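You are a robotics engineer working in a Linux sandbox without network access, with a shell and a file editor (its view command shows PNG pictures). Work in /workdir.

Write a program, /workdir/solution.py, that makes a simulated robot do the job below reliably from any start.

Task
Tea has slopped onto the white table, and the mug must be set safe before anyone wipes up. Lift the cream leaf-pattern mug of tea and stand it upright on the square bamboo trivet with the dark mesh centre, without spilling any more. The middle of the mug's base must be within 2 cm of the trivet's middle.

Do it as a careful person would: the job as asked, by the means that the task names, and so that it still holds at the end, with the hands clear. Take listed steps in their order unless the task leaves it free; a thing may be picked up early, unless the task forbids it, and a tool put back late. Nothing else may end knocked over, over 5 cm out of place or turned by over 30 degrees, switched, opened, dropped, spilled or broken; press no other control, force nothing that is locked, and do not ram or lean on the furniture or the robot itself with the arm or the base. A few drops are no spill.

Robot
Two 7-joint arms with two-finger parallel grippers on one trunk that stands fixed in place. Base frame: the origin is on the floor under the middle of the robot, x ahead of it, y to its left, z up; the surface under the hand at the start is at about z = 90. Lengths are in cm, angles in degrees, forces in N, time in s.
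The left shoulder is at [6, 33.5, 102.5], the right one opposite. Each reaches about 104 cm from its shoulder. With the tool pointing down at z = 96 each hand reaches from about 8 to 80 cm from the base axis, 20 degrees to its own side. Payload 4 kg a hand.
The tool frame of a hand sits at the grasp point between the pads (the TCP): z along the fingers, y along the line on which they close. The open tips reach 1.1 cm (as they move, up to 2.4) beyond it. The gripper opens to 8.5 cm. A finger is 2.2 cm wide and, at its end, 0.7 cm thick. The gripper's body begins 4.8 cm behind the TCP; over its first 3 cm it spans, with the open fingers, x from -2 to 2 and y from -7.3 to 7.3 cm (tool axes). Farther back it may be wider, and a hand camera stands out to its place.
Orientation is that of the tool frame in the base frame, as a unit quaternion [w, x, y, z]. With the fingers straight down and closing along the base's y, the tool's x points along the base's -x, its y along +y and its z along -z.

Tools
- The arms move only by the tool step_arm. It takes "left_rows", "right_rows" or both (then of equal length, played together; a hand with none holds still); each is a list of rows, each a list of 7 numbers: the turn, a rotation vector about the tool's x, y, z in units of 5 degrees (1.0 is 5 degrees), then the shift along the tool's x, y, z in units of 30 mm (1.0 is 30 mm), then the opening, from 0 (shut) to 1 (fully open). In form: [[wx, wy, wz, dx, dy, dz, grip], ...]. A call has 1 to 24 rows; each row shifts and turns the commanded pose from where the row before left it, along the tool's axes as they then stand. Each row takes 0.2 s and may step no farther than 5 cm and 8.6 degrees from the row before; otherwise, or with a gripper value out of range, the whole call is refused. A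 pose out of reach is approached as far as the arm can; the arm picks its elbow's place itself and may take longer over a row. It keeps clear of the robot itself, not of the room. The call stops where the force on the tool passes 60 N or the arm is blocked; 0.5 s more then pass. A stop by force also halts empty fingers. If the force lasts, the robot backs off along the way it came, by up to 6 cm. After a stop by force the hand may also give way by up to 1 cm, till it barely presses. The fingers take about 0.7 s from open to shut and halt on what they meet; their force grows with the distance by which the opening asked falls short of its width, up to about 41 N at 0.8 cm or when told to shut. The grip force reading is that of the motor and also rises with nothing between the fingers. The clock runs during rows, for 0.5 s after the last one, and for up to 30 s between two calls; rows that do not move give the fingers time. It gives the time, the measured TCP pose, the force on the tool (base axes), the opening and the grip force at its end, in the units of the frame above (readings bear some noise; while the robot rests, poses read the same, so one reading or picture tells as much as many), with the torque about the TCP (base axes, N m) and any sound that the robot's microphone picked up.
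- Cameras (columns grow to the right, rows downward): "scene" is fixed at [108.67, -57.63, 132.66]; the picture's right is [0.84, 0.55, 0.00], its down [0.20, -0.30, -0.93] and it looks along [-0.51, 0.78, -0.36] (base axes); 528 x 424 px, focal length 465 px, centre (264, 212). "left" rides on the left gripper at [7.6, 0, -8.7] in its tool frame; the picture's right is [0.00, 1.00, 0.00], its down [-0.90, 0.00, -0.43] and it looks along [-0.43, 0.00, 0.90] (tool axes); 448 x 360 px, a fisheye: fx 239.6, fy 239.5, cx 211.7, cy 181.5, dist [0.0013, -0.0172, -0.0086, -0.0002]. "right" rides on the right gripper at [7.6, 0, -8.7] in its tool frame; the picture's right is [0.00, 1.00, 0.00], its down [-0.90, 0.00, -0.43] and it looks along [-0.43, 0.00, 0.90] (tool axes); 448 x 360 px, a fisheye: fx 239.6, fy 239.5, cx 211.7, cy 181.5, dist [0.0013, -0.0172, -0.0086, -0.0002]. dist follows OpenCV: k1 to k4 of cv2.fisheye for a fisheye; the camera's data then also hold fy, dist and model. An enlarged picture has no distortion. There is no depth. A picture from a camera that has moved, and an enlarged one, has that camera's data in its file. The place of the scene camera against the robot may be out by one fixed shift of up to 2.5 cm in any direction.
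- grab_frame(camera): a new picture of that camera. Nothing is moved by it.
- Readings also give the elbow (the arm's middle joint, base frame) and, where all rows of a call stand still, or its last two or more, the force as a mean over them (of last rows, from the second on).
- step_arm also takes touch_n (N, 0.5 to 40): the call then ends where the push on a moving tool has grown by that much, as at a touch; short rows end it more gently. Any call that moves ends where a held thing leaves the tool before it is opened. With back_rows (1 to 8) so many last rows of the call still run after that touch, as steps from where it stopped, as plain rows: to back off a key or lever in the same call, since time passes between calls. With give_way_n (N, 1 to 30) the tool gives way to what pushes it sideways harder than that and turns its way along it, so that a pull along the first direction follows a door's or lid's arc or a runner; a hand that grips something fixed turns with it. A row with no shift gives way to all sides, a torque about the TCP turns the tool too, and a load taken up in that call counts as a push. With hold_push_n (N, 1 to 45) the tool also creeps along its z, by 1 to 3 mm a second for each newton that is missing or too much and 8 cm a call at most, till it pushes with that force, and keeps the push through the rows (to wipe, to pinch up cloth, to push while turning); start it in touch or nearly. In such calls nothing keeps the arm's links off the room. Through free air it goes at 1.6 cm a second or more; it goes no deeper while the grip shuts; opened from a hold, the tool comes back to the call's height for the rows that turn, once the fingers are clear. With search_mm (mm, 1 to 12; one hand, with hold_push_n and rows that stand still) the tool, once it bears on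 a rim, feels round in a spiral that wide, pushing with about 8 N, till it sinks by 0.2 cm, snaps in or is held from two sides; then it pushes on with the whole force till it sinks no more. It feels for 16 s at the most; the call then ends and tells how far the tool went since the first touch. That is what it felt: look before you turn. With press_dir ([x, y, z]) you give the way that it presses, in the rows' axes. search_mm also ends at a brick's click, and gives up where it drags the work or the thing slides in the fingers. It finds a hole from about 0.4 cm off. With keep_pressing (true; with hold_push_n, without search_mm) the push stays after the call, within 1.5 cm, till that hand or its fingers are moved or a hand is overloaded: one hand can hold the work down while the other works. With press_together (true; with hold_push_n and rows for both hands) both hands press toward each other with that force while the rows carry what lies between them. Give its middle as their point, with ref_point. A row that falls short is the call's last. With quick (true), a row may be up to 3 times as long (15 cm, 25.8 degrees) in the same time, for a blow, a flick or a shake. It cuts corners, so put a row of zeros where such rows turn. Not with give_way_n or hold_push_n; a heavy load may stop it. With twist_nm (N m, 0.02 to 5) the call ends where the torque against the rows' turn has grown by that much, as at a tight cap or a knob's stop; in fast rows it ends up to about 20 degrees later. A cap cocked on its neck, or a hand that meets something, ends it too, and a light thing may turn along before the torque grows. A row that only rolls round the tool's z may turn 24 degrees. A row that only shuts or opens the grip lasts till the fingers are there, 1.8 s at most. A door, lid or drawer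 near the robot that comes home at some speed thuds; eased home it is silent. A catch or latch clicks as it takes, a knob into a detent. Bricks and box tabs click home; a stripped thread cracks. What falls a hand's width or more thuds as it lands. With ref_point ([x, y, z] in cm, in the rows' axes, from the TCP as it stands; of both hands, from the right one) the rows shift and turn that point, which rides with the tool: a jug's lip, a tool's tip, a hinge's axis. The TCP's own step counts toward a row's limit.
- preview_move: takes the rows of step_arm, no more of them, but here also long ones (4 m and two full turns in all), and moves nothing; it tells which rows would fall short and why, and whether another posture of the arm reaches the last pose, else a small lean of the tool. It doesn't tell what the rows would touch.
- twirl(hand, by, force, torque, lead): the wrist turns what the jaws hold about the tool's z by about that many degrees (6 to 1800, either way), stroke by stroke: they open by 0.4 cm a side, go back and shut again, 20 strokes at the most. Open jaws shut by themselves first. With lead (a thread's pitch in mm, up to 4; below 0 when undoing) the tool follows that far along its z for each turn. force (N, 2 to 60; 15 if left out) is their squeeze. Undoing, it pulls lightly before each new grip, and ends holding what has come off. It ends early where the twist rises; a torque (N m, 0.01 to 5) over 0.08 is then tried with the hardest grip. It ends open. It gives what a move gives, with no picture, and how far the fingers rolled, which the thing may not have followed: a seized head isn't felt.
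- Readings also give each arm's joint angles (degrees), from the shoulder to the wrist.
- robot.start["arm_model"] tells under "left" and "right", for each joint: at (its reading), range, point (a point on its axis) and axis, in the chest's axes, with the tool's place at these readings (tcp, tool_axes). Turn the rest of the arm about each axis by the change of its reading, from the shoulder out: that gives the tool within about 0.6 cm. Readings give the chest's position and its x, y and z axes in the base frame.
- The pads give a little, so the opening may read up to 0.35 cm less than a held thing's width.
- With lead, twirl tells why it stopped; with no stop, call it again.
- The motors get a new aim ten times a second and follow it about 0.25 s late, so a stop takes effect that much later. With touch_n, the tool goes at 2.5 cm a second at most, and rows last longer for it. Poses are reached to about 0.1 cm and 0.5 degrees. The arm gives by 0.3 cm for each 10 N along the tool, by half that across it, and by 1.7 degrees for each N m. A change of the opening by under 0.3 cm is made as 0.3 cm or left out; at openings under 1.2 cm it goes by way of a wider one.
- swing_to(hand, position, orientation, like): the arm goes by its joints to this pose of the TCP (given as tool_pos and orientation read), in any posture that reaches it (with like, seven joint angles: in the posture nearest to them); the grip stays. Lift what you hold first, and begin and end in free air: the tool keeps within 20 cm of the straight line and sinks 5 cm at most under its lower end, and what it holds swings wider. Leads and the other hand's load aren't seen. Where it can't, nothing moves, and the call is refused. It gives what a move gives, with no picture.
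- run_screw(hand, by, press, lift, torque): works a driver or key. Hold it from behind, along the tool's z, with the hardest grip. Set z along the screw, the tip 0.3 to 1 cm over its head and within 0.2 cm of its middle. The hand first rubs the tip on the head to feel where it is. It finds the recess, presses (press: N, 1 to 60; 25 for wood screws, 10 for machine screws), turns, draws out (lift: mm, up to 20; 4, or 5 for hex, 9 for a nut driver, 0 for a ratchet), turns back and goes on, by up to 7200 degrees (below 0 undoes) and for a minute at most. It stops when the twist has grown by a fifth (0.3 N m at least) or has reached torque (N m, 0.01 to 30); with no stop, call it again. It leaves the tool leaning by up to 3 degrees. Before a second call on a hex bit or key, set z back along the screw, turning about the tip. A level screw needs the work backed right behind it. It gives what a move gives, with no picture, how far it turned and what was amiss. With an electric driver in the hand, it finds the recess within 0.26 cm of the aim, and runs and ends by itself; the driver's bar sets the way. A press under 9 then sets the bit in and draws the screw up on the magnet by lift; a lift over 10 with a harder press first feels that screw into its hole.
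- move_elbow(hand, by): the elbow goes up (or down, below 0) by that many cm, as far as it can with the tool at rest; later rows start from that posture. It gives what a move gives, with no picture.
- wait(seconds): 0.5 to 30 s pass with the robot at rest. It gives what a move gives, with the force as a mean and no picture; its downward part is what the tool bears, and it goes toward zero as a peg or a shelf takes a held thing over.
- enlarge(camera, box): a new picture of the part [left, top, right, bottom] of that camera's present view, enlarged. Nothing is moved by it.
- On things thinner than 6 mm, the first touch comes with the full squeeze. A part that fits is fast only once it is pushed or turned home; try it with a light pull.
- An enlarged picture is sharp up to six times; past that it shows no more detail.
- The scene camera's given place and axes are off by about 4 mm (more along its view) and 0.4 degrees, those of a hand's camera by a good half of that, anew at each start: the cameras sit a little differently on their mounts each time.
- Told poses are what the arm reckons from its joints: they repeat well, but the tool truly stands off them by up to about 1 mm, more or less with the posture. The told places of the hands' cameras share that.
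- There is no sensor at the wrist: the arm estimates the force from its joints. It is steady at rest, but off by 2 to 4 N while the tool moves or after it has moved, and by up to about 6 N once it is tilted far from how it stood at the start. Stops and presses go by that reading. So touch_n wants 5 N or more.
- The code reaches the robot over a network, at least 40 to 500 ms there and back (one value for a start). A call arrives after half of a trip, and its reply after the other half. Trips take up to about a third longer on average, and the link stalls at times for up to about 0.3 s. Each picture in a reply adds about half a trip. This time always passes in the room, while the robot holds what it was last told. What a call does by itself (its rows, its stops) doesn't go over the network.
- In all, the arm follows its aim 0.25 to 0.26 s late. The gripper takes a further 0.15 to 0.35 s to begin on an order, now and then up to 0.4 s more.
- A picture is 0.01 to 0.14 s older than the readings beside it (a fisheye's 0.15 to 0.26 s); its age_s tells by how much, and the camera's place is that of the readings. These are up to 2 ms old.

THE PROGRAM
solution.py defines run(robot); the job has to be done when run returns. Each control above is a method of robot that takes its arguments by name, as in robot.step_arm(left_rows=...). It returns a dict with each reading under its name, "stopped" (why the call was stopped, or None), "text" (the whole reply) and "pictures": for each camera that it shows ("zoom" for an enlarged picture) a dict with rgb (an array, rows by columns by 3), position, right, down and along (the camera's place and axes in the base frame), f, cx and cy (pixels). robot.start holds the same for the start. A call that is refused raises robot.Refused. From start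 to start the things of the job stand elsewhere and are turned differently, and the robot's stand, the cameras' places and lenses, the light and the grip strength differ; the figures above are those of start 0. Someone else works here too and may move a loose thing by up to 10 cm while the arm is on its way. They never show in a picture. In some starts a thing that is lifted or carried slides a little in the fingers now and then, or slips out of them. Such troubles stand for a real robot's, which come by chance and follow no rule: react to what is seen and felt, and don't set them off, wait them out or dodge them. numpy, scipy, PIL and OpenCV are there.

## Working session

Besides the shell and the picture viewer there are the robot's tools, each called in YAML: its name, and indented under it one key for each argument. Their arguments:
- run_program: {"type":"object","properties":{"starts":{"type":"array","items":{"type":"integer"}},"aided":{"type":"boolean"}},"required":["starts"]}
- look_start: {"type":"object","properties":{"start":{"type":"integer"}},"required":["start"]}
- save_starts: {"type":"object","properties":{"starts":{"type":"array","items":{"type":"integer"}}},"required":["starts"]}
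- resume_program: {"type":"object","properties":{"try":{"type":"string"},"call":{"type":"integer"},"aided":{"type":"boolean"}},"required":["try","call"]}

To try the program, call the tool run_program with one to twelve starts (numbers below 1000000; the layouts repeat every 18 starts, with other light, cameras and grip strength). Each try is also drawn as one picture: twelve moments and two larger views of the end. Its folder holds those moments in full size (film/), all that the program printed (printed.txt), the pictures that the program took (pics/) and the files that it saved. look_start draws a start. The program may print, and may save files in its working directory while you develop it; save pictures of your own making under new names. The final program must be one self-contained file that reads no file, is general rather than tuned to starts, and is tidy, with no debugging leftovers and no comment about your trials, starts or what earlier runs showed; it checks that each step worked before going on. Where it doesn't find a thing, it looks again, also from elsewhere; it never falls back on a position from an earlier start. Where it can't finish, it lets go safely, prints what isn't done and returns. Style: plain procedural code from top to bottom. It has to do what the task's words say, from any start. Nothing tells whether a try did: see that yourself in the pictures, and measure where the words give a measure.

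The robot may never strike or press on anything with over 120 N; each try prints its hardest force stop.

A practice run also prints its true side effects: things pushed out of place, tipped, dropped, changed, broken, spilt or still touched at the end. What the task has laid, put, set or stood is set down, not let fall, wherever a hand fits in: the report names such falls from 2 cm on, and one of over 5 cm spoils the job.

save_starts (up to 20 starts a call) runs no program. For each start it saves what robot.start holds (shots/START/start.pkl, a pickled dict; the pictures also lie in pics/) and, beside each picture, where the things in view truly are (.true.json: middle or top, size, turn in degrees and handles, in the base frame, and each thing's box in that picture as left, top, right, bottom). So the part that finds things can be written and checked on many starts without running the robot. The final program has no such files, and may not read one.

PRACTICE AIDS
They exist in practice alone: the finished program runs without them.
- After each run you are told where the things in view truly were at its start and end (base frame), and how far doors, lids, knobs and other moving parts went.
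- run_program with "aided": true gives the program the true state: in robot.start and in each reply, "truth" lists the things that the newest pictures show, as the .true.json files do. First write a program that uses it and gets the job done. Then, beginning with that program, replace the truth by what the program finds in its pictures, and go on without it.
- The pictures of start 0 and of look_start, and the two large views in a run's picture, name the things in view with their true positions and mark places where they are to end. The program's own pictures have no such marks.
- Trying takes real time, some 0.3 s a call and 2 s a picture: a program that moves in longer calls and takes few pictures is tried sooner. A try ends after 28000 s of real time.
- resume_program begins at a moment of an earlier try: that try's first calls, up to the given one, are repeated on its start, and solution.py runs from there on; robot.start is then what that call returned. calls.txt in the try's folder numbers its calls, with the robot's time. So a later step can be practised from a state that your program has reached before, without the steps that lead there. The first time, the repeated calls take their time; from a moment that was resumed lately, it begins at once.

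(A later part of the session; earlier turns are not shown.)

```bash
cd /workdir && cat dev/miss.py && cmp solution.py dev/final_v5.py && cmp solution.py runs/038_start810017/solution.py && echo same && ls runs | tail -20
```

```text
import sys, numpy as np
for line in sys.stdin:
    if line.strip():
        n,x,y,yaw,tx,ty=map(float,line.split())
        a=np.radians(yaw)
        print(int(n), "miss %.2f"%np.hypot(x-2.1*np.cos(a)-tx,y-2.1*np.sin(a)-ty))
same
036_start700018
036_start700019
037_start810000
037_start810001
037_start810002
037_start810003
037_start810004
037_start810005
037_start810006
037_start810007
037_start810008
038_start810009
038_start810010
038_start810011
038_start810012
038_start810013
038_start810014
038_start810015
038_start810016
038_start810017
```

```bash
cd /workdir && cat solution.py
```

```text
"""Lift the leaf-pattern mug of tea and stand it on the middle of the bamboo trivet.

Both hands go to lookouts, from which their cameras find the mug, its handle and the trivet. One hand
takes the mug round its body, carries it low and level in short stages and sets it down by touch. It then
goes back to its lookout, and all this repeats until the cameras show the mug on the trivet's middle.
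Lengths are in cm, angles in degrees, places in the base frame.
"""
import cv2
import numpy as np
from scipy.ndimage import map_coordinates, maximum_filter, shift
from scipy.optimize import least_squares
from scipy.spatial.transform import Rotation

UP = np.array([0.0, 0.0, 1.0])
TABLE_Z = 90.0

# The things. The handle's middle line is given as (distance from the mug's axis, depth under the rim).
MUG_HEIGHT, MUG_RADIUS, MOUTH_RADIUS = 9.4, 4.0, 3.65
HANDLE_RADIUS = 0.52
HANDLE_LINE = np.array([[4.8, 1.7], [5.5, 1.8], [6.1, 1.9], [6.7, 2.15], [7.2, 2.7], [7.4, 3.4],
                        [7.35, 4.0], [7.15, 4.6], [6.8, 5.3], [6.3, 5.9], [5.6, 6.35], [4.8, 6.7]])
TRIVET_HALF, TRIVET_THICK, MESH_RADIUS = 7.55, 0.9, 4.87
TRIVET_Z = TABLE_Z + TRIVET_THICK

# The robot. Beyond LOADED_REACH from its shoulder an arm begins to sag under the full mug.
SIDES = {"left": 1, "right": -1}
UPPER_ARM, FOREARM, WRIST_TO_TCP = 42.1, 31.4, 31.0
LOADED_REACH = 93.5
OPEN, SHUT = 1.0, 0.0

# Where, in tool axes, the gripper's own body begins to fill the picture of its camera.
PALM_EDGE = np.array([2.0, 0.0, -5.2])

# The left hand's lookouts as (TCP, heading, pitch), in the order of trying; the right hand's mirror them.
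LOOKOUTS = [((40, 43, 135), -40, 40), ((55, 36, 136), -20, 45), ((42, 30, 138), -45, 65)]
LOOKOUT_JOINTS = [-15, -5, 40, 75, -50, 100, 70]

# The grips as (pitch, depth of the TCP under the rim, where the handle lies from the hand's heading, give or take).
GRIPS = [(20, 3.0, 0, 54), (32, 2.6, 0, 54), (45, 2.6, 0, 50), (50, 2.5, 180, 25)]
STAND_OFF = 8.5

# The mug's base travels just high enough to clear the trivet, so that a slip can't make the tea slop.
CARRY_Z = TABLE_Z + 2.2
FAR_STAGE, NEAR_STAGE = 6.0, 3.5

# How near the trivet's middle the mug has to be seen, and how often it is picked up at most.
NEAR_ENOUGH = 1.3
ROUNDS = 12


# ------------------------------------------------------------------ geometry

def toward(heading):
    """The level unit vector of a heading, or of each of several."""
    angle = np.radians(heading)
    return np.stack([np.cos(angle), np.sin(angle), np.zeros_like(angle)], -1)


def heading_of(vector):
    return np.degrees(np.arctan2(vector[1], vector[0]))


def wrap(angle):
    return (angle + 180) % 360 - 180


def unit(vectors):
    return vectors / np.maximum(np.linalg.norm(vectors, axis=-1, keepdims=True), 1e-9)


def apart(a, b):
    """The level distance between two places."""
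    return np.hypot(a[0] - b[0], a[1] - b[1])


def at_height(place, z):
    return np.array([place[0], place[1], z])


def turn_by(x, y, z=0.0):
    """The matrix of a rotation vector."""
    return Rotation.from_rotvec([x, y, z], degrees=True).as_matrix()


def tool_axes(heading, pitch):
    """The tool's axes with the fingers along heading, pitched down, closing level, and the camera on top."""
    z = np.cos(np.radians(pitch)) * toward(heading) - np.sin(np.radians(pitch)) * UP
    y = toward(heading - 90)
    return np.column_stack([np.cross(y, z), y, z])


# ------------------------------------------------------------------ pictures

def with_layers(pic):
    """Add logarithmic layers, whose steps don't depend on brightness or colour cast."""
    log = cv2.GaussianBlur(np.log(pic["rgb"].astype(np.float32) + 8), (0, 0), 0.7)
    return dict(pic, blue=log[..., 2], brown=log[..., 0] - log[..., 2], grey=log.mean(-1))


def take_picture(robot, camera):
    return with_layers(robot.grab_frame(camera=camera)["pictures"][camera])


def take_enlarged(robot, camera, pic, place, half_size):
    """An enlarged picture of what lies round a place, or None if that is out of the camera's view."""
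    height, width = pic["grey"].shape
    column, row = project(pic, place)
    if not (0 < column < width and 0 < row < height):
        return None
    half = max(24, pic["f"] * half_size / np.linalg.norm(place - pic["position"]))
    box = np.clip([column - half, row - half, column + half, row + half], 0, [width, height] * 2)
    return with_layers(robot.enlarge(camera=camera, box=box.astype(int).tolist())["pictures"]["zoom"])


def project(pic, points):
    """The pixels (column, row) at which the picture shows these places."""
    ray = points - pic["position"]
    x, y, z = ray @ pic["right"], ray @ pic["down"], ray @ pic["along"]
    if pic.get("model") == "fisheye":
        r = np.maximum(np.hypot(x, y), 1e-9)
        angle = np.minimum(np.arctan2(r, z), 1.4)
        scale = angle * np.polyval([*pic["dist"][::-1], 1], angle ** 2) / r
    else:
        scale = 1 / np.maximum(z, 1e-3)
    return np.stack([pic["cx"] + pic["f"] * scale * x, pic["cy"] + pic.get("fy", pic["f"]) * scale * y], -1)


def read(image, pixels):
    """The image's values at these pixels; nan outside it."""
    return map_coordinates(image, [pixels[..., 1], pixels[..., 0]], order=1, cval=np.nan)


def sample(pic, layer, points):
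    return read(pic[layer], project(pic, points))


def rise(pic, layer, points, step):
    """How much the layer rises from a step before each point to a step beyond it."""
    return np.nan_to_num(sample(pic, layer, points + step) - sample(pic, layer, points - step))


def ring_spots(pic, z, brown_radii, plain_radii):
    """The three best places at height z that have brown all round them at some radii and none at the others."""
    step = 0.5
    x, y = np.meshgrid(np.arange(15, 130, step), np.arange(-70, 70, step), indexing="ij")
    places = np.stack([x, y, np.full_like(x, z)], -1)
    brown = sample(pic, "brown", places)
    contrasts = []
    for way in toward(np.arange(0, 360, 15.0)):
        inner, outer = ([shift(brown, -way[:2] * radius / step, order=0, cval=np.nan) for radius in radii]
                        for radii in (brown_radii, plain_radii))
        contrasts.append(np.tanh(np.nan_to_num(np.min(inner, 0) - np.max(outer, 0)) / 0.5))
    score = cv2.GaussianBlur(np.mean(contrasts, 0), (0, 0), 1.0)
    peaks = (score == maximum_filter(score, 13)) & (score > 0.15)
    return list(places[peaks][np.argsort(-score[peaks])[:3]])


def fit_outline(pic, layer, outline, guess, looseness, reaches):
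    """Move a model's outline onto the picture's edges.

    outline(params) gives points, the outline's direction at each, and the direction in which the layer rises
    across it. Edges are sought within each of the reaches in turn; looseness tells how far each parameter may
    well lie from the guess. Returns the parameters and, for each point, whether an edge bears it out.
    """
    params = guess = np.array(guess, float)
    for reach in reaches:
        points, along, rising = outline(params)
        pixels = project(pic, points)
        normal = unit((project(pic, points + 0.1 * along) - pixels)[:, ::-1] * [1, -1])
        normal *= np.sign(((project(pic, points + 0.1 * rising) - pixels) * normal).sum(1))[:, None]
        per_cm = pic["f"] / np.linalg.norm(points.mean(0) - pic["position"])
        offsets = np.linspace(-reach, reach, 61) * per_cm
        gap = max(1.5, 0.08 * per_cm)
        ahead, behind = (read(pic[layer], pixels + (offsets + g)[:, None, None] * normal) for g in (gap, -gap))
        steps = np.nan_to_num(ahead - behind)
        best = steps.argmax(0)
        seen = (steps.max(0) > 0.08) & (best > 0) & (best < len(offsets) - 1)
        edges = pixels + offsets[best, None] * normal

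        def misses(p):
            return ((project(pic, outline(p)[0]) - edges) * normal).sum(1) / per_cm

        def residuals(p):
            miss = misses(p)[seen]
            return np.r_[miss / np.hypot(1, 5 * miss / reach), 0.05 * (p - guess) / looseness]

        params = least_squares(residuals, params, max_nfev=20).x
    return params, seen & (np.abs(misses(params)) < max(0.12, 1.5 / per_cm))


# ------------------------------------------------------------------ finding the mug

def mouth_outline(params):
    """The rim's inner edge, from the rim's middle (x, y, z), the mug's lean about x and y, and the edge's radius."""
    lean = turn_by(*params[3:5])
    ways = np.arange(0, 360, 4.0)
    out = toward(ways) @ lean.T
    return params[:3] + params[5] * out, toward(ways + 90) @ lean.T, out


def fit_mug(pic, guess, close):
    """The rim's middle and the mug's lean near a guess, or None.

    Only a close view tells the rim's height, and only a slanting one the lean. The search goes hardly lower than
    the rim of a mug on the table, since the tea's edge looks like a second rim.
    """
    steps = np.arange(-2.1, 2.2, 0.3) if close else np.arange(-3.9, 4.0, 0.3)
    heights = np.arange(min(0, TABLE_Z + MUG_HEIGHT - 0.6 - guess[2]), 1.9, 0.6) if close else 0
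    tries = guess + np.stack(np.meshgrid(steps, steps, heights), -1).reshape(-1, 1, 3)
    ways = toward(np.arange(0, 360, 10.0))
    rises = np.clip(rise(pic, "blue", tries + MOUTH_RADIUS * ways, 0.25 * ways), -0.4, 0.4)
    score = rises.sum(1) / np.maximum(np.count_nonzero(rises, axis=1), 0.7 * len(ways))
    start = [*tries[score.argmax(), 0], 0, 0, MOUTH_RADIUS]
    fixed = 0.0001
    lean = 15 if unit(pic["position"] - guess)[2] < np.cos(np.radians(15)) else fixed
    looseness = np.array([5, 5, 3, lean, lean, fixed] if close else [5, 5, fixed, lean, lean, 0.02])
    params, borne = fit_outline(pic, "blue", mouth_outline, start, looseness, [0.7, 0.4, 0.2, 0.2])
    if borne.mean() < (0.5 if close else 0.65) or np.hypot(*params[3:5]) > 25:
        return None
    return {"rim": params[:3], "lean": turn_by(*params[3:5]), "pic": pic}


def leaf_cover(view, headings):
    """The share of the mug's wall that is dark leaves, at each heading; 0 where the wall faces away."""
    pic, ways = view["pic"], toward(headings)
    wall = MUG_RADIUS * ways - np.linspace(1.2, 8.2, 50)[:, None, None] * UP
    grey = np.nan_to_num(sample(pic, "grey", view["rim"] + wall @ view["lean"].T))
    glaze = cv2.morphologyEx(grey, cv2.MORPH_CLOSE, np.ones((13, 5)))
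    facing = ways @ toward(heading_of(pic["position"] - view["rim"])) > 0.45
    return (glaze - grey > 0.35).mean(0) * facing


def handle_edges(view, headings):
    """How well edges run along both sides of a handle that points to each heading."""
    pic, rim = view["pic"], view["rim"]
    line = rim + (HANDLE_LINE[:, :1] * toward(headings)[:, None] - HANDLE_LINE[:, 1:] * UP) @ view["lean"].T
    sight = unit(pic["position"] - line)
    side = unit(np.cross(np.gradient(line, axis=1), sight))
    ray = (line + np.linspace(0, 14, 29)[:, None, None, None] * sight - rim) @ view["lean"]
    hidden = ((np.hypot(ray[..., 0], ray[..., 1]) < MUG_RADIUS + 0.3) & (ray[..., 2] < 0.3)).any(0)
    points = line + HANDLE_RADIUS * np.outer([1, -1], [0.7, 1, 1.3])[..., None, None, None] * side
    smooth = dict(pic, grey=cv2.GaussianBlur(pic["grey"], (0, 0), 1.0))
    across, along = (np.abs(rise(smooth, "grey", points, 0.12 * way)) for way in (side, np.cross(side, sight)))
    edges = np.clip((across - 1.5 * along) / 0.08, -1, 1).max(1).mean(0)
    return np.where(hidden, 0.2, edges).mean(1)


def find_mug(robot, pics):
    """Enlarged views of the leaf-pattern mug by camera, and its handle's heading; no views if it isn't found."""
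    headings = np.arange(0, 360, 3.0)
    spots = [ring_spots(pic, TABLE_Z + MUG_HEIGHT, [1.2, 2.7], [4.6]) for pic in pics.values()]
    for spot in [found[rank] for rank in range(3) for found in spots if rank < len(found)]:
        views = {}
        for camera, pic in pics.items():
            enlarged = take_enlarged(robot, camera, pic, spot - 3 * UP, 11)
            view = enlarged and fit_mug(enlarged, spot, close=False)
            if view:
                views[camera] = view
        leaves = np.max([leaf_cover(view, headings) for view in views.values()] or [0 * headings], 0)
        if (leaves > 0.15).sum() >= 4:
            # The wall is bare on both sides of the handle.
            score = sum(handle_edges(view, headings) for view in views.values())
            score -= maximum_filter(leaves, 13, mode="wrap")
            return views, headings[score.argmax()]
    return {}, None


# ------------------------------------------------------------------ finding the trivet

def trivet_outline(params, eye):
    """The bamboo's rounded edges: four sides, then the circle round the mesh.

    The parameters are its middle (x, y), its turn, and a scale, since a camera that is aimed off misjudges distance.
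    """
    middle, half, radius = at_height(params, TRIVET_Z - 0.2), params[3] * TRIVET_HALF, params[3] * MESH_RADIUS
    sides = params[2] + np.repeat([0, 90, 180, 270], 15)
    out, along = toward(sides), toward(sides + 90)
    square = middle + half * out + np.tile(np.linspace(-5.8, 5.8, 15), 4)[:, None] * along
    square[:, 2] -= 0.7 * TRIVET_THICK * (((eye - square) * out).sum(1) > 0)
    ways = np.arange(0, 360, 9.0)
    return (np.vstack([square, middle + radius * toward(ways)]), np.vstack([along, toward(ways + 90)]),
            np.vstack([-out, toward(ways)]))


def bamboo_share(pic, params):
    """The share of the way round the mesh along which evenly lit bamboo shows, with nothing brown beyond it."""
    turns = np.arange(0, 360, 6.0)
    middle, ways = at_height(params, TRIVET_Z), toward(params[2] + turns)
    edge = TRIVET_HALF / np.abs(toward(turns)).max(1, keepdims=True)
    inside, outside = middle + (np.minimum(edge, 9) + MESH_RADIUS) / 2 * ways, middle + (edge + 2) * ways
    grey = sample(pic, "grey", inside)[sample(pic, "brown", inside) - sample(pic, "brown", outside) > 0.25]
    return grey.size and (np.abs(grey - np.median(grey)) < 0.2).sum() / len(turns)


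def fit_trivet(pic, guess, least_share):
    """The middle of the trivet's top near a guess, or None if too little of its edges or its bamboo shows."""
    def outline(params):
        return trivet_outline(params, pic["position"])

    steps = np.arange(-2.4, 2.5, 0.4)
    moves = np.stack(np.meshgrid(steps, steps, 0), -1).reshape(-1, 1, 3)
    tries = []
    for turn in range(0, 90, 5):
        points, _, rising = outline([guess[0], guess[1], turn, 1])
        score = np.clip(rise(pic, "brown", points + moves, 0.4 * rising), -0.3, 0.3).sum(1)
        tries.append((score.max(), *(guess + moves[score.argmax(), 0])[:2], turn, 1))
    params, borne = fit_outline(pic, "brown", outline, max(tries)[1:], np.array([3, 3, 20, 0.012]), [0.8, 0.5, 0.3])
    across = outline(params)[2][borne, :2]
    if borne[:60].sum() < 24 or borne.sum() < 42 or np.linalg.eigvalsh(across.T @ across)[0] < 10:
        return None
    return at_height(params, TRIVET_Z) if bamboo_share(pic, params) >= least_share else None


def find_trivet(robot, camera, pic, hints):
< truncated lines 315-395 >
...= {hand: take_picture(robot, hand) for hand in SIDES}
        views, handle = find_mug(robot, pics)
        middles = {hand: find_trivet(robot, hand, pics[hand], trivet_hints) for hand in views}
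        cameras = [hand for hand in views if middles[hand] is not None]
        if not cameras or apart(middles[cameras[0]], middles[cameras[-1]]) > 4:
            continue
        trivet = np.mean([middles[hand] for hand in cameras], 0)
        on_trivet = apart(views[cameras[0]]["rim"], trivet) < TRIVET_HALF + 1
        rim_z = (TRIVET_Z if on_trivet else TABLE_Z) + MUG_HEIGHT
        rims = []
        for hand in cameras:
            eye, rim = views[hand]["pic"]["position"], views[hand]["rim"]
            rims.append(eye + (rim - eye) * (rim_z - eye[2]) / (rim[2] - eye[2]))
        found = {"rim": np.mean(rims, 0), "lean": np.eye(3), "handle": handle}, trivet
        if len(views) == 2:
            break
    return found


# ------------------------------------------------------------------ planning

def shoulder_of(now, hand):
    return now["chest position"] + np.array(now["arm_model"][hand]["point"][1]) @ now["chest axes"]


def strain(shoulder, pose):
    """How awkward a pose is for an arm with its elbow up; infinite where it is out of reach."""
    fingers = pose[1][:, 2]
    to_wrist = pose[0] - WRIST_TO_TCP * fingers - shoulder
    span = np.linalg.norm(to_wrist)
    if not 27 < span < UPPER_ARM + FOREARM - 0.5:
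        return np.inf
    line = to_wrist / span
    out = (span ** 2 + UPPER_ARM ** 2 - FOREARM ** 2) / (2 * span)
    elbow = out * line + np.sqrt(UPPER_ARM ** 2 - out ** 2) * unit(UP - line[2] * line)
    bend = np.degrees(np.arccos(np.clip(unit(to_wrist - elbow) @ fingers, -1, 1)))
    across = max(0, -np.sign(shoulder[1]) * heading_of(to_wrist) - 60)
    cost = (bend / 90) ** 2 + (across / 12) ** 2 + (max(0, 40 - span) / 10) ** 2 + max(0, span - 70) / 5
    return cost if bend < 100 else np.inf


def approach_poses(mug, grip, heading):
    """The hand's poses above the mug, in front of it and round it."""
    pitch, depth = grip[:2]
    axes = mug["lean"] @ tool_axes(heading, pitch)
    tcp = mug["rim"] - mug["lean"] @ (depth * UP + 0.15 * toward(heading))
    above = mug["rim"] - 10 * toward(heading) + 9 * UP, tool_axes(heading, max(pitch, 35))
    return [above, (tcp - STAND_OFF * axes[:, 2], axes), (tcp, axes)]


def carry_pose(place, grip, heading):
    return at_height(place, CARRY_Z + MUG_HEIGHT - grip[1]), tool_axes(heading, grip[0])


def endings(now, hand, grip, mug, trivet):
    """Where this hand could put the mug, as (cost, place, heading): on the trivet, or else at a halt on the way."""
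    shoulder = shoulder_of(now, hand)
    distance = apart(mug["rim"], trivet)
    halts = [mug["rim"] + (trivet - mug["rim"]) * gone / distance for gone in np.arange(0, distance - 17, 8)]
    found = []
    for place in [trivet, *(halts or [mug["rim"]])]:
        overreach = max(0, apart(place, shoulder) - LOADED_REACH)
        detour = 0 if place is trivet else 6 + apart(place, trivet) / 20 + 10 * overreach
        for heading in heading_of(place - shoulder) + np.arange(-70, 71, 10):
            cost = strain(shoulder, carry_pose(place, grip, heading)) + detour + overreach ** 2 / 5
            if cost < np.inf:
                found.append((cost, place, heading))
    return found


def plans_for(now, mug, trivet):
    """The ways of moving the mug (hand, grip, headings, resting place), the easiest first."""
    finisher = min(SIDES, key=lambda hand: apart(trivet, shoulder_of(now, hand)))
    handy = heading_of(trivet - shoulder_of(now, finisher))
    plans = []
    for hand in SIDES:
        shoulder = shoulder_of(now, hand)
        overreach = max(0, apart(mug["rim"], shoulder) - LOADED_REACH + 2)
        for rank, grip in enumerate(GRIPS):
            ends = endings(now, hand, grip, mug, trivet)
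            for off in np.linspace(-grip[3], grip[3], 9):
                heading = wrap(mug["handle"] - grip[2] - off)
                cost = max(strain(shoulder, pose) for pose in approach_poses(mug, grip, heading))
                cost += 0.5 * rank + 0.4 * (off / grip[3]) ** 2 + 2 * overreach
                if cost == np.inf or not ends:
                    continue
                # At a halt, the handle should come to point away from the hand that is to finish.
                total, place, last = min(
                    ((cost + more + abs(wrap(last - heading)) / 200
                      + (place is not trivet) * abs(wrap(last + grip[2] + off - handy)) / 30, place, last)
                     for more, place, last in ends), key=lambda end: end[0])
                plans.append((total, {"hand": hand, "grip": grip, "heading": heading, "place": place,
                                      "last heading": last, "to trivet": place is trivet}))
    return [plan for _, plan in sorted(plans, key=lambda entry: entry[0])]


def reach_over(robot, now, mug, trivet):
    """Bring a hand high over the mug, elbow up, for the easiest plan that its arm can follow; return that plan."""
    for plan in plans_for(now, mug, trivet)[:12]:
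        hand, grip, heading = plan["hand"], plan["grip"], plan["heading"]
        poses = approach_poses(mug, grip, heading)
        above, axes = poses[0]
        azimuth = heading_of(above - WRIST_TO_TCP * axes[:, 2] - shoulder_of(now, hand))
        if swing(robot, now, hand, (above + 12 * UP, axes), [-SIDES[hand] * azimuth, 30, 0, 90, 0, -10, 0]):
            now.update(robot.move_elbow(hand=hand, by=20))
            poses = [pose_of(now, hand), *poses, carry_pose(mug["rim"], grip, heading),
                     carry_pose(plan["place"], grip, plan["last heading"])]
            if "fall short" not in robot.preview_move(**{hand + "_rows": rows_through(poses, OPEN)})["text"]:
                return plan
        go_to_lookouts(robot, now, LOOKOUTS[0])
    return None


# ------------------------------------------------------------------ handling the mug

def camera_offset(pic, pose, width):
    """How far the hand's camera sits off its told place, in tool axes, judged by where it shows the open pads."""
    points, along, rising = [], [], []
    for side in (-1, 1):
        for z in np.linspace(-2.3, 0.4, 12):
            points.append([-1.1, side * width / 2, z])
            along.append([0, 0, 1])
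            rising.append([0, -side, 0])
        for y in np.linspace(0.15, 0.55, 5):
            points.append([1.1, side * (width / 2 + y), 0.85])
            along.append([0, 1, 0])
            rising.append([0, 0, 1])
    tcp, axes = pose

    def outline(offset):
        return tcp + (points - offset) @ axes.T, along @ axes.T, rising @ axes.T

    offset, borne = fit_outline(pic, "grey", outline, np.zeros(3), 0.5, [0.5, 0.25])
    return offset if borne.mean() > 0.7 else np.zeros(3)


def look_close(robot, now, plan, guess):
    """The mug near a guess, as the working hand's camera sees it beyond the gripper's body, or None."""
    hand = plan["hand"]
    for _ in range(2):
        pic, pose = take_picture(robot, hand), pose_of(now, hand)
        if "camera offset" not in plan:
            plan["camera offset"] = camera_offset(pic, pose, now[hand + "_width"])
        pic["position"] = pic["position"] + pose[1] @ plan["camera offset"]
        pic["blue"][int(project(pic, pose[0] + pose[1] @ PALM_EDGE)[1]):] = np.nan
        mug = fit_mug(pic, guess, close=True)
        if mug:
            return mug
    return None


def holds_mug(now, hand):
    return 2 * MUG_RADIUS - 0.5 < now[hand + "_width"] < 2 * MUG_RADIUS + 0.4


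def grasp(robot, now, plan, mug):
    """Come up to the mug, looking again at each pose, and shut on it. Returns the mug as last seen, or None."""
    hand = plan["hand"]
    legs = [(2, {}, 2.0), (0.6, {"touch_n": 14}, 1.0), (0.6, {"touch_n": 8}, 0.6)]
    for leg, (step, options, allowed) in enumerate(legs):
        pose = approach_poses(mug, plan["grip"], plan["heading"])[leg]
        move(robot, now, hand, pose, OPEN, step, **options)
        if not is_at(now, hand, pose):
            print("The hand didn't get to its place by the mug.")
            return None
        seen = look_close(robot, now, plan, mug["rim"])
        if not seen or apart(seen["rim"], mug["rim"]) > allowed:
            print("The mug is no longer where it was.")
            return None
        mug = seen if seen["lean"][2, 2] < np.cos(np.radians(4)) else dict(seen, lean=np.eye(3))
    set_fingers(robot, now, hand, SHUT)
    if not holds_mug(now, hand):
        print("The fingers didn't shut on the mug's body.")
        return None
    return mug


def base_of(mug):
    return mug["rim"] - MUG_HEIGHT * mug["lean"][:, 2]


def watch_trivet(robot, plan, mug, trivet):
    """Where the trivet is now; where it last was if it is hidden from both hands.

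    The idle hand's camera sees the held mug as well, which tells how far off its aim is. From the working
    hand's camera the mug hides a trivet that is near.
    """
    idle = next(hand for hand in SIDES if hand != plan["hand"])
    pic = take_picture(robot, idle)
    middle = find_trivet(robot, idle, pic, [trivet])
    if middle is None:
        if apart(mug["rim"], trivet) > 12:
            middle = find_trivet(robot, plan["hand"], mug["pic"], [trivet])
        return trivet if middle is None else middle
    if apart(mug["rim"], middle) < 20:
        enlarged = take_enlarged(robot, idle, pic, mug["rim"], 8)
        view = enlarged and fit_mug(enlarged, mug["rim"], close=False)
        if view:
            plan["idle error"] = at_height(view["rim"] - mug["rim"], 0)
    return middle - plan.get("idle error", 0)


def reason_to_regrip(now, plan, mug, place):
    """Why this grip won't bring the mug to its place, or None."""
    tcp, axes = pose_of(now, plan["hand"])
    mug_axis, axis_as_gripped = mug["lean"][:, 2], axes @ tool_axes(0, plan["grip"][0])[2]
    if (mug["rim"] - tcp) @ mug_axis < 1.5 or mug_axis @ axis_as_gripped < np.cos(np.radians(8)):
        return "The fingers have slid on the mug"
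    shoulder = shoulder_of(now, plan["hand"])
    too_far = apart(place, shoulder) > max(LOADED_REACH, apart(plan["place"], shoulder)) + 1.5
    if too_far or strain(shoulder, carry_pose(place, plan["grip"], plan["last heading"])) == np.inf:
        return "The trivet has gone out of this grip's reach"
    return None


def on_even_ground(base, trivet):
    """Whether the mug would stand level if it were set down here: wholly on the table, or well inside the trivet."""
    near_edge = TRIVET_HALF - 1.2 < apart(base, trivet) < np.sqrt(2) * TRIVET_HALF + MUG_RADIUS
    return base[2] < TABLE_Z + 0.4 or not near_edge


def carry(robot, now, plan, mug, trivet):
    """Carry the mug to just above its place, seeing after each stage how it hangs and where the trivet is.

    Ends early, on even ground where it can, if the grip won't do. Returns the trivet's latest place.
    """
    hand, place = plan["hand"], plan["place"]
    shoulder = shoulder_of(now, hand)
    target, turn, hitches = at_height(base_of(mug), CARRY_Z), 0, 0
    for _ in range(40):
        # The stage puts the middle of the mug's base on the target, with the mug upright.
        tcp, axes = pose_of(now, hand)
        change = turn_by(0, 0, turn) @ mug["lean"].T
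        rim_in_hand = axes.T @ (mug["rim"] - tcp)
        pose = target + change @ (tcp - base_of(mug)), change @ axes
        stopped = move(robot, now, hand, pose, SHUT, 0.6, touch_n=14)

        tcp, axes = pose_of(now, hand)
        mug = holds_mug(now, hand) and look_close(robot, now, plan, tcp + axes @ rim_in_hand)
        if not mug:
            print("The mug has slipped from its place in the fingers.")
            break
        trivet = watch_trivet(robot, plan, mug, trivet)
        if plan["to trivet"]:
            short = np.clip(apart(trivet, shoulder) - LOADED_REACH - 1, 0, 0.5)
            place = trivet - short * toward(heading_of(trivet - shoulder))

        base = base_of(mug)
        left, turn_left = apart(base, place), wrap(plan["last heading"] - heading_of(axes[:, 2]))
        if left < 0.4 and (plan["to trivet"] or abs(turn_left) < 5):
            break
        sunk = base[2] < target[2] - 0.45
        hitches += bool(stopped or sunk)
        reason = "The arm keeps falling short" if hitches > 4 else reason_to_regrip(now, plan, mug, place)
        if reason and on_even_ground(base, trivet) or hitches > 7:
            print(f"{reason}; setting the mug down for a new grip.")
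            break

        # A mug that has sunk is raised on the spot. Stages are short near the trivet, lest a slipping mug shove it.
        gone = 0 if sunk else min(left, NEAR_STAGE if apart(base, trivet) < 18 else FAR_STAGE)
        share = gone / left if left > 0.4 else 1
        turn = np.clip(share * turn_left, -20, 20)
        target = at_height(base + share * (place - base), CARRY_Z)
    return trivet


def set_down(robot, now, plan):
    """Lower the mug until it is felt to bear on something twice at the same height, and tell whether it did."""
    hand, lowest = plan["hand"], TABLE_Z + MUG_HEIGHT - plan["grip"][1] - 1.5
    last_touch = np.inf
    for _ in range(5):
        tcp, axes = pose_of(now, hand)
        if not move(robot, now, hand, (at_height(tcp, lowest), axes), SHUT, 0.2, touch_n=7):
            return False
        touch = pose_of(now, hand)[0][2]
        if last_touch - touch < 0.4:
            return True
        last_touch = touch
    return False


def let_go(robot, now, hand):
    """Open the fingers and, where they are near the table, draw them back along themselves."""
    set_fingers(robot, now, hand, OPEN)
    tcp, axes = pose_of(now, hand)
    if tcp[2] < TABLE_Z + MUG_HEIGHT + 7:
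        move(robot, now, hand, (tcp - STAND_OFF * axes[:, 2], axes), OPEN, 1)


def run(robot):
    now, trivet_hints = dict(robot.start), []
    for rounds_left in range(ROUNDS, -1, -1):
        found = survey(robot, now, trivet_hints)
        if not found:
            print("Not done: the mug and the trivet can't both be seen from any lookout.")
            return
        mug, trivet = found
        miss = apart(mug["rim"], trivet)
        if miss < NEAR_ENOUGH:
            print(f"Done: the mug stands {miss:.1f} cm from the trivet's middle.")
            return
        plan = rounds_left and reach_over(robot, now, mug, trivet)
        if not plan:
            print(f"Not done: the mug stands {miss:.1f} cm from the trivet's middle.")
            return

        try:
            mug = grasp(robot, now, plan, mug)
            if mug:
                trivet_hints = [carry(robot, now, plan, mug, trivet)]
        except robot.Refused as refusal:
            print(f"The robot refused a step: {refusal}")
        if holds_mug(now, plan["hand"]) and not set_down(robot, now, plan):
            print("The mug wasn't felt to touch down, though the hand was sent as low as the table.")
        let_go(robot, now, plan["hand"])
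```

```bash
cd /workdir && python3 dev/miss.py <<'EOF'
810000 98.0 21.2 53 97.1 19.4
810001 80.9 8.7 31 79.3 7.8
810002 96.6 -5.7 56 95.7 -7.3
810003 89.7 -3.7 35 88.1 -4.9
810004 99.5 -4.8 26 98.4 -5.6
810005 85.0 -19.5 17 83.2 -20.1
810006 84.1 14.6 42 82.9 13.7
810007 89.5 15.3 57 88.6 14.0
810008 77.6 8.7 24 76.1 7.8
810009 94.5 -7.9 25 92.7 -8.8
810010 73.3 6.0 22 71.7 5.2
810011 73.2 19.3 101 73.5 17.4
810012 86.0 11.6 39 84.3 10.6
810013 76.5 25.7 97 76.6 23.8
810014 94.8 -0.5 46 94.0 -2.3
810015 94.9 7.2 45 93.7 5.8
810016 60.5 -14.6 68 60.2 -16.5
810017 87.7 25.7 55 86.8 24.5
EOF
for d in runs/037_* runs/038_*; do echo "$d pickups=$(grep -c move_elbow $d/calls.txt) calls=$(wc -l < $d/calls.txt) :: $(tr '\n' '|' < $d/printed.txt)"; done
python3 - <<'EOF'
import glob
from PIL import Image, ImageDraw
ds = sorted(glob.glob('/workdir/runs/037_*')+glob.glob('/workdir/runs/038_*'))
W,H=398,320
sheet=Image.new('RGB',(W*5,H*4),'white')
for i,d in enumerate(ds):
    im=Image.open(d+'/film.png').convert('RGB').crop((71,600,569,1000)).resize((W,H))
    ImageDraw.Draw(im).text((4,4),d[-6:],fill=(255,0,0))
    sheet.paste(im,((i%5)*W,(i//5)*H))
sheet.save('/workdir/dev/final_ends.png')
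EOF
```

```text
810000 miss 0.38
810001 miss 0.27
810002 miss 0.31
810003 miss 0.12
810004 miss 0.80
810005 miss 0.21
810006 miss 0.62
810007 miss 0.52
810008 miss 0.42
810009 miss 0.10
810010 miss 0.35
810011 miss 0.19
810012 miss 0.33
810013 miss 0.24
810014 miss 0.72
810015 miss 0.30
810016 miss 0.49
810017 miss 0.60
runs/037_start810000 pickups=1 calls=83 :: Done: the mug stands 0.2 cm from the trivet's middle.|
runs/037_start810001 pickups=1 calls=92 :: Done: the mug stands 0.1 cm from the trivet's middle.|
runs/037_start810002 pickups=1 calls=71 :: Done: the mug stands 0.1 cm from the trivet's middle.|
runs/037_start810003 pickups=1 calls=79 :: Done: the mug stands 0.1 cm from the trivet's middle.|
runs/037_start810004 pickups=2 calls=108 :: The fingers have slid on the mug; setting the mug down for a new grip.|Done: the mug stands 0.6 cm from the trivet's middle.|
runs/037_start810005 pickups=1 calls=72 :: Done: the mug stands 0.1 cm from the trivet's middle.|
runs/037_start810006 pickups=1 calls=76 :: Done: the mug stands 0.5 cm from the trivet's middle.|
runs/037_start810007 pickups=1 calls=79 :: Done: the mug stands 0.6 cm from the trivet's middle.|
runs/037_start810008 pickups=1 calls=79 :: Done: the mug stands 0.1 cm from the trivet's middle.|
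runs/038_start810009 pickups=1 calls=79 :: Done: the mug stands 0.2 cm from the trivet's middle.|
runs/038_start810010 pickups=2 calls=100 :: The fingers have slid on the mug; setting the mug down for a new grip.|Done: the mug stands 0.2 cm from the trivet's middle.|
runs/038_start810011 pickups=1 calls=79 :: Done: the mug stands 0.2 cm from the trivet's middle.|
runs/038_start810012 pickups=1 calls=80 :: Done: the mug stands 0.1 cm from the trivet's middle.|
runs/038_start810013 pickups=1 calls=80 :: Done: the mug stands 0.1 cm from the trivet's middle.|
runs/038_start810014 pickups=1 calls=73 :: Done: the mug stands 0.6 cm from the trivet's middle.|
runs/038_start810015 pickups=1 calls=95 :: Done: the mug stands 0.2 cm from the trivet's middle.|
runs/038_start810016 pickups=1 calls=67 :: Done: the mug stands 0.4 cm from the trivet's middle.|
runs/038_start810017 pickups=1 calls=72 :: Done: the mug stands 0.3 cm from the trivet's middle.|
```

```bash
cd /workdir && sed -n 312,398p solution.py
```

```text
def find_trivet(robot, camera, pic, hints):
    """The middle of the trivet's top as this camera sees it, or None. It is sought at the hints first.

    At a hint it may be half hidden. Elsewhere most of it has to show, lest another wooden thing pass for it.
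    """
    for spots, least_share in (hints, 0.25), (ring_spots(pic, TRIVET_Z, [6.3], [3.2, 11.5]), 0.6):
        for spot in spots:
            enlarged = take_enlarged(robot, camera, pic, spot, 14)
            middle = enlarged and fit_trivet(enlarged, spot, least_share)
            if middle is not None:
                return middle
    return None


# ------------------------------------------------------------------ moving

def pose_of(now, hand):
    return np.array(now[hand + "_tool_pos"]), Rotation.from_quat(np.roll(now[hand + "_orientation"], -1)).as_matrix()


def rows_through(poses, opening):
    """The rows that take the tool from the first of these poses through the others."""
    rows = []
    for (here, axes), (there, next_axes) in zip(poses, poses[1:]):
        turn = Rotation.from_matrix(axes.T @ next_axes).as_rotvec(degrees=True)
        rows.append(np.r_[turn / 5, axes.T @ (there - here) / 3, opening].tolist())
    return rows


def move(robot, now, hand, pose, opening, step, **options):
    """Go straight to a pose, easing in and out, by step cm a row at most. Returns why it stopped, or None."""
    here, axes = pose_of(now, hand)
    way, turn = pose[0] - here, Rotation.from_matrix(pose[1] @ axes.T).as_rotvec(degrees=True)
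    count = int(np.pi / 2 * max(np.linalg.norm(way), np.linalg.norm(turn) / 2) / step) + 3
    shares = (1 - np.cos(np.linspace(0, np.pi, count + 1))) / 2
    rows = rows_through([(here + share * way, turn_by(*share * turn) @ axes) for share in shares], opening)
    for first in range(0, count, 24):
        now.update(robot.step_arm(**{hand + "_rows": rows[first:first + 24]}, **options))
        if now["stopped"]:
            break
    return now["stopped"]


def is_at(now, hand, pose):
    here, axes = pose_of(now, hand)
    return np.linalg.norm(here - pose[0]) < 0.7 and np.abs(axes - pose[1]).max() < 0.05


def set_fingers(robot, now, hand, opening):
    now.update(robot.step_arm(**{hand + "_rows": [[0, 0, 0, 0, 0, 0, opening]]}))


def swing(robot, now, hand, pose, like):
    """Swing the arm by its joints to a pose, in the posture nearest to like, and tell whether it got there."""
    try:
        now.update(robot.swing_to(hand=hand, position=pose[0].tolist(), like=like,
                                  orientation=np.roll(Rotation.from_matrix(pose[1]).as_quat(), 1).tolist()))
    except robot.Refused:
        return False
    return is_at(now, hand, pose)


def go_to_lookouts(robot, now, lookout):
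    (x, y, z), heading, pitch = lookout
    for hand, side in SIDES.items():
        pose = np.array([x, side * y, z]), tool_axes(side * heading, pitch)
        if is_at(now, hand, pose):
            continue
        here, axes = pose_of(now, hand)
        if here[2] < TABLE_Z + 28:
            drawn_in = max(0, apart(here, shoulder_of(now, hand)) - 80) * toward(heading_of(axes[:, 2]))
            move(robot, now, hand, (at_height(here - drawn_in, TABLE_Z + 30), axes), OPEN, 3)
        if not swing(robot, now, hand, pose, LOOKOUT_JOINTS):
            move(robot, now, hand, pose, OPEN, 3)


def survey(robot, now, trivet_hints):
    """Find mug and trivet, trying one lookout after another till both cameras see the mug. Returns both, or None."""
    found = None
    for lookout in LOOKOUTS:
        go_to_lookouts(robot, now, lookout)
        pics = {hand: take_picture(robot, hand) for hand in SIDES}
        views, handle = find_mug(robot, pics)
        middles = {hand: find_trivet(robot, hand, pics[hand], trivet_hints) for hand in views}
        cameras = [hand for hand in views if middles[hand] is not None]
```

View /workdir/dev/final_ends.png

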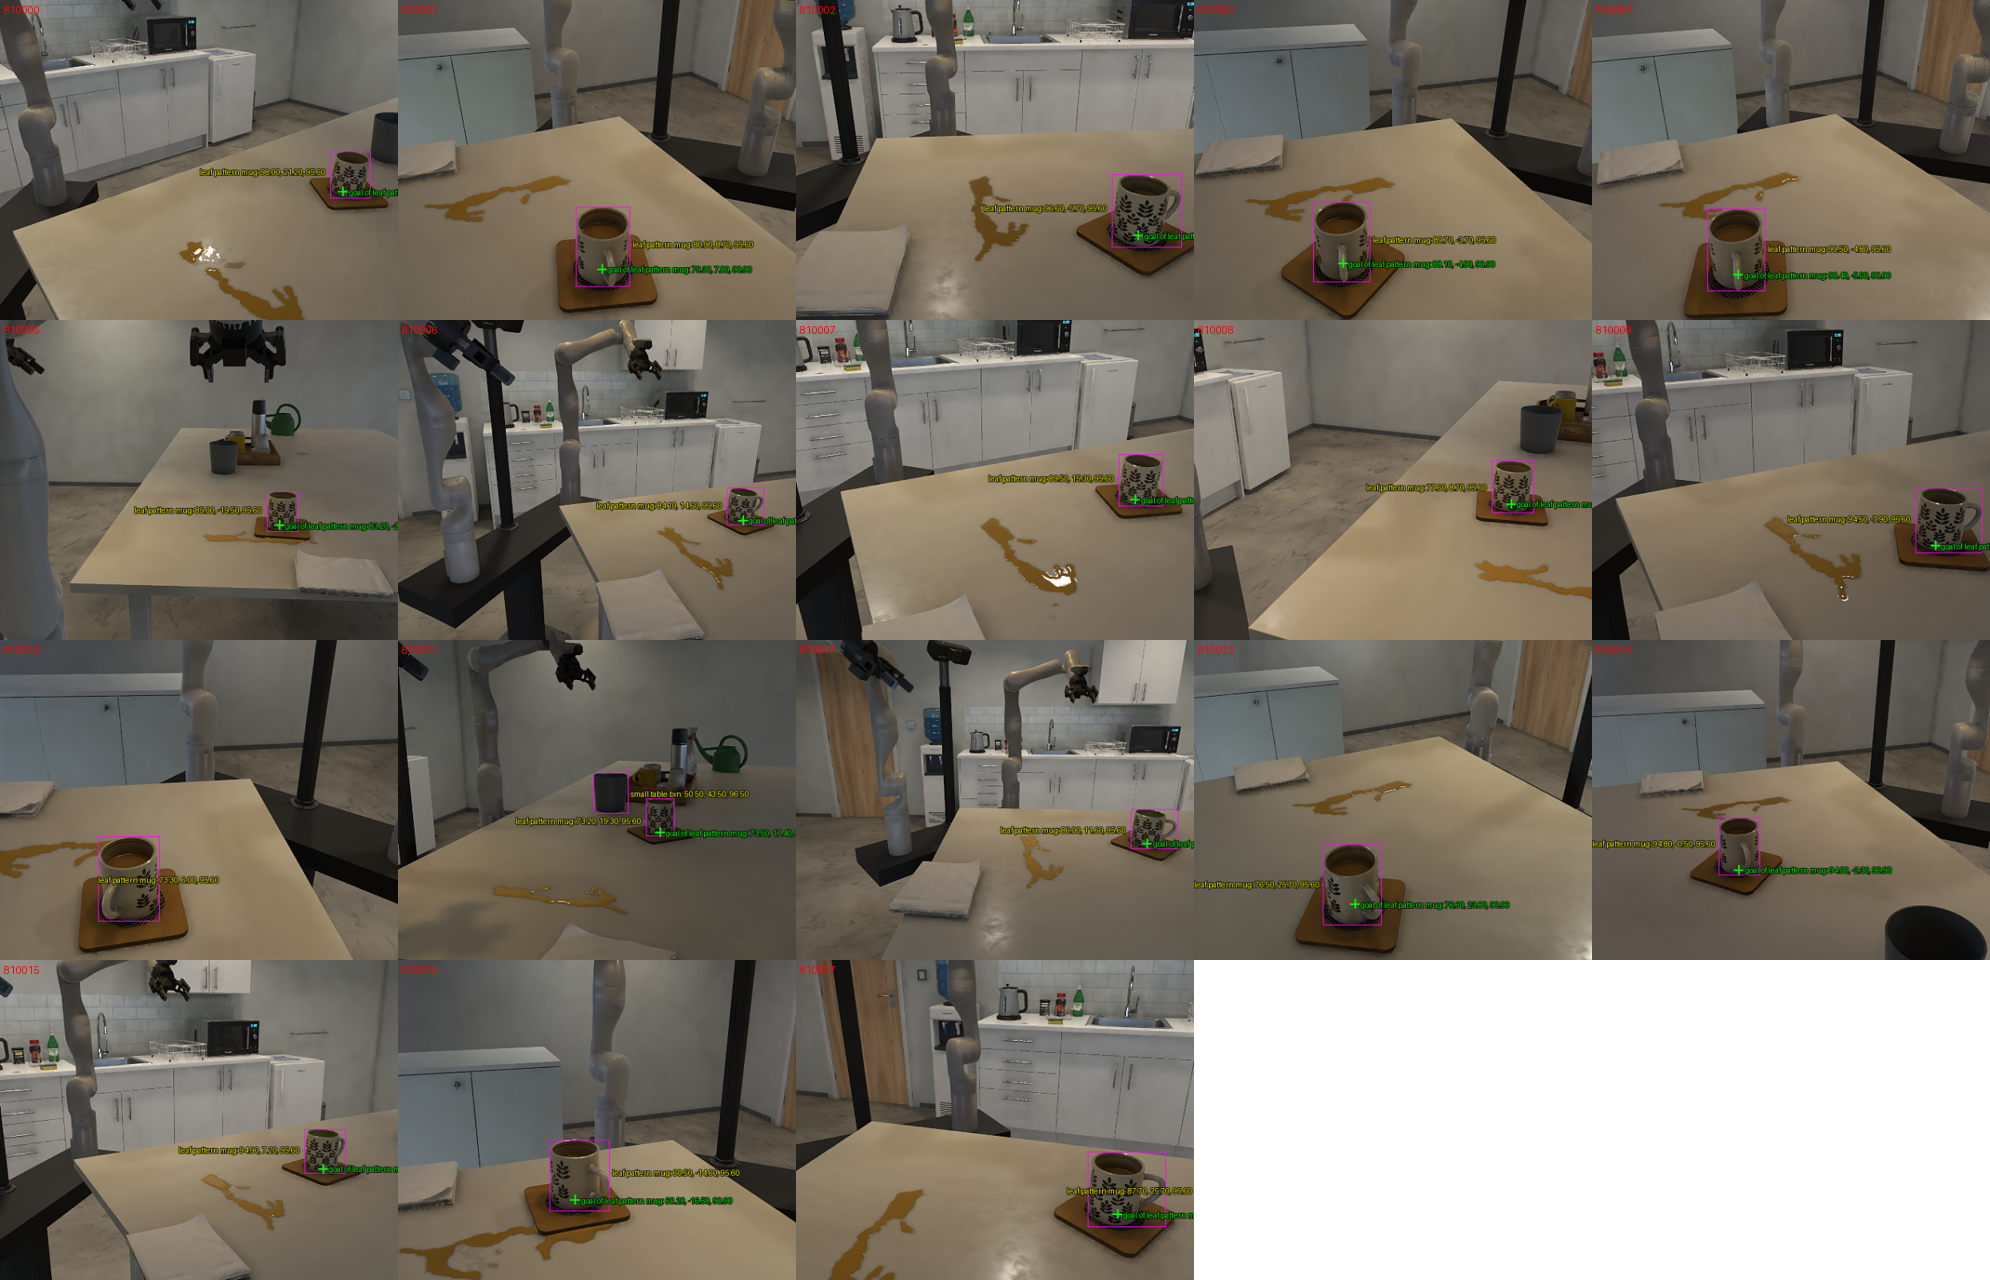

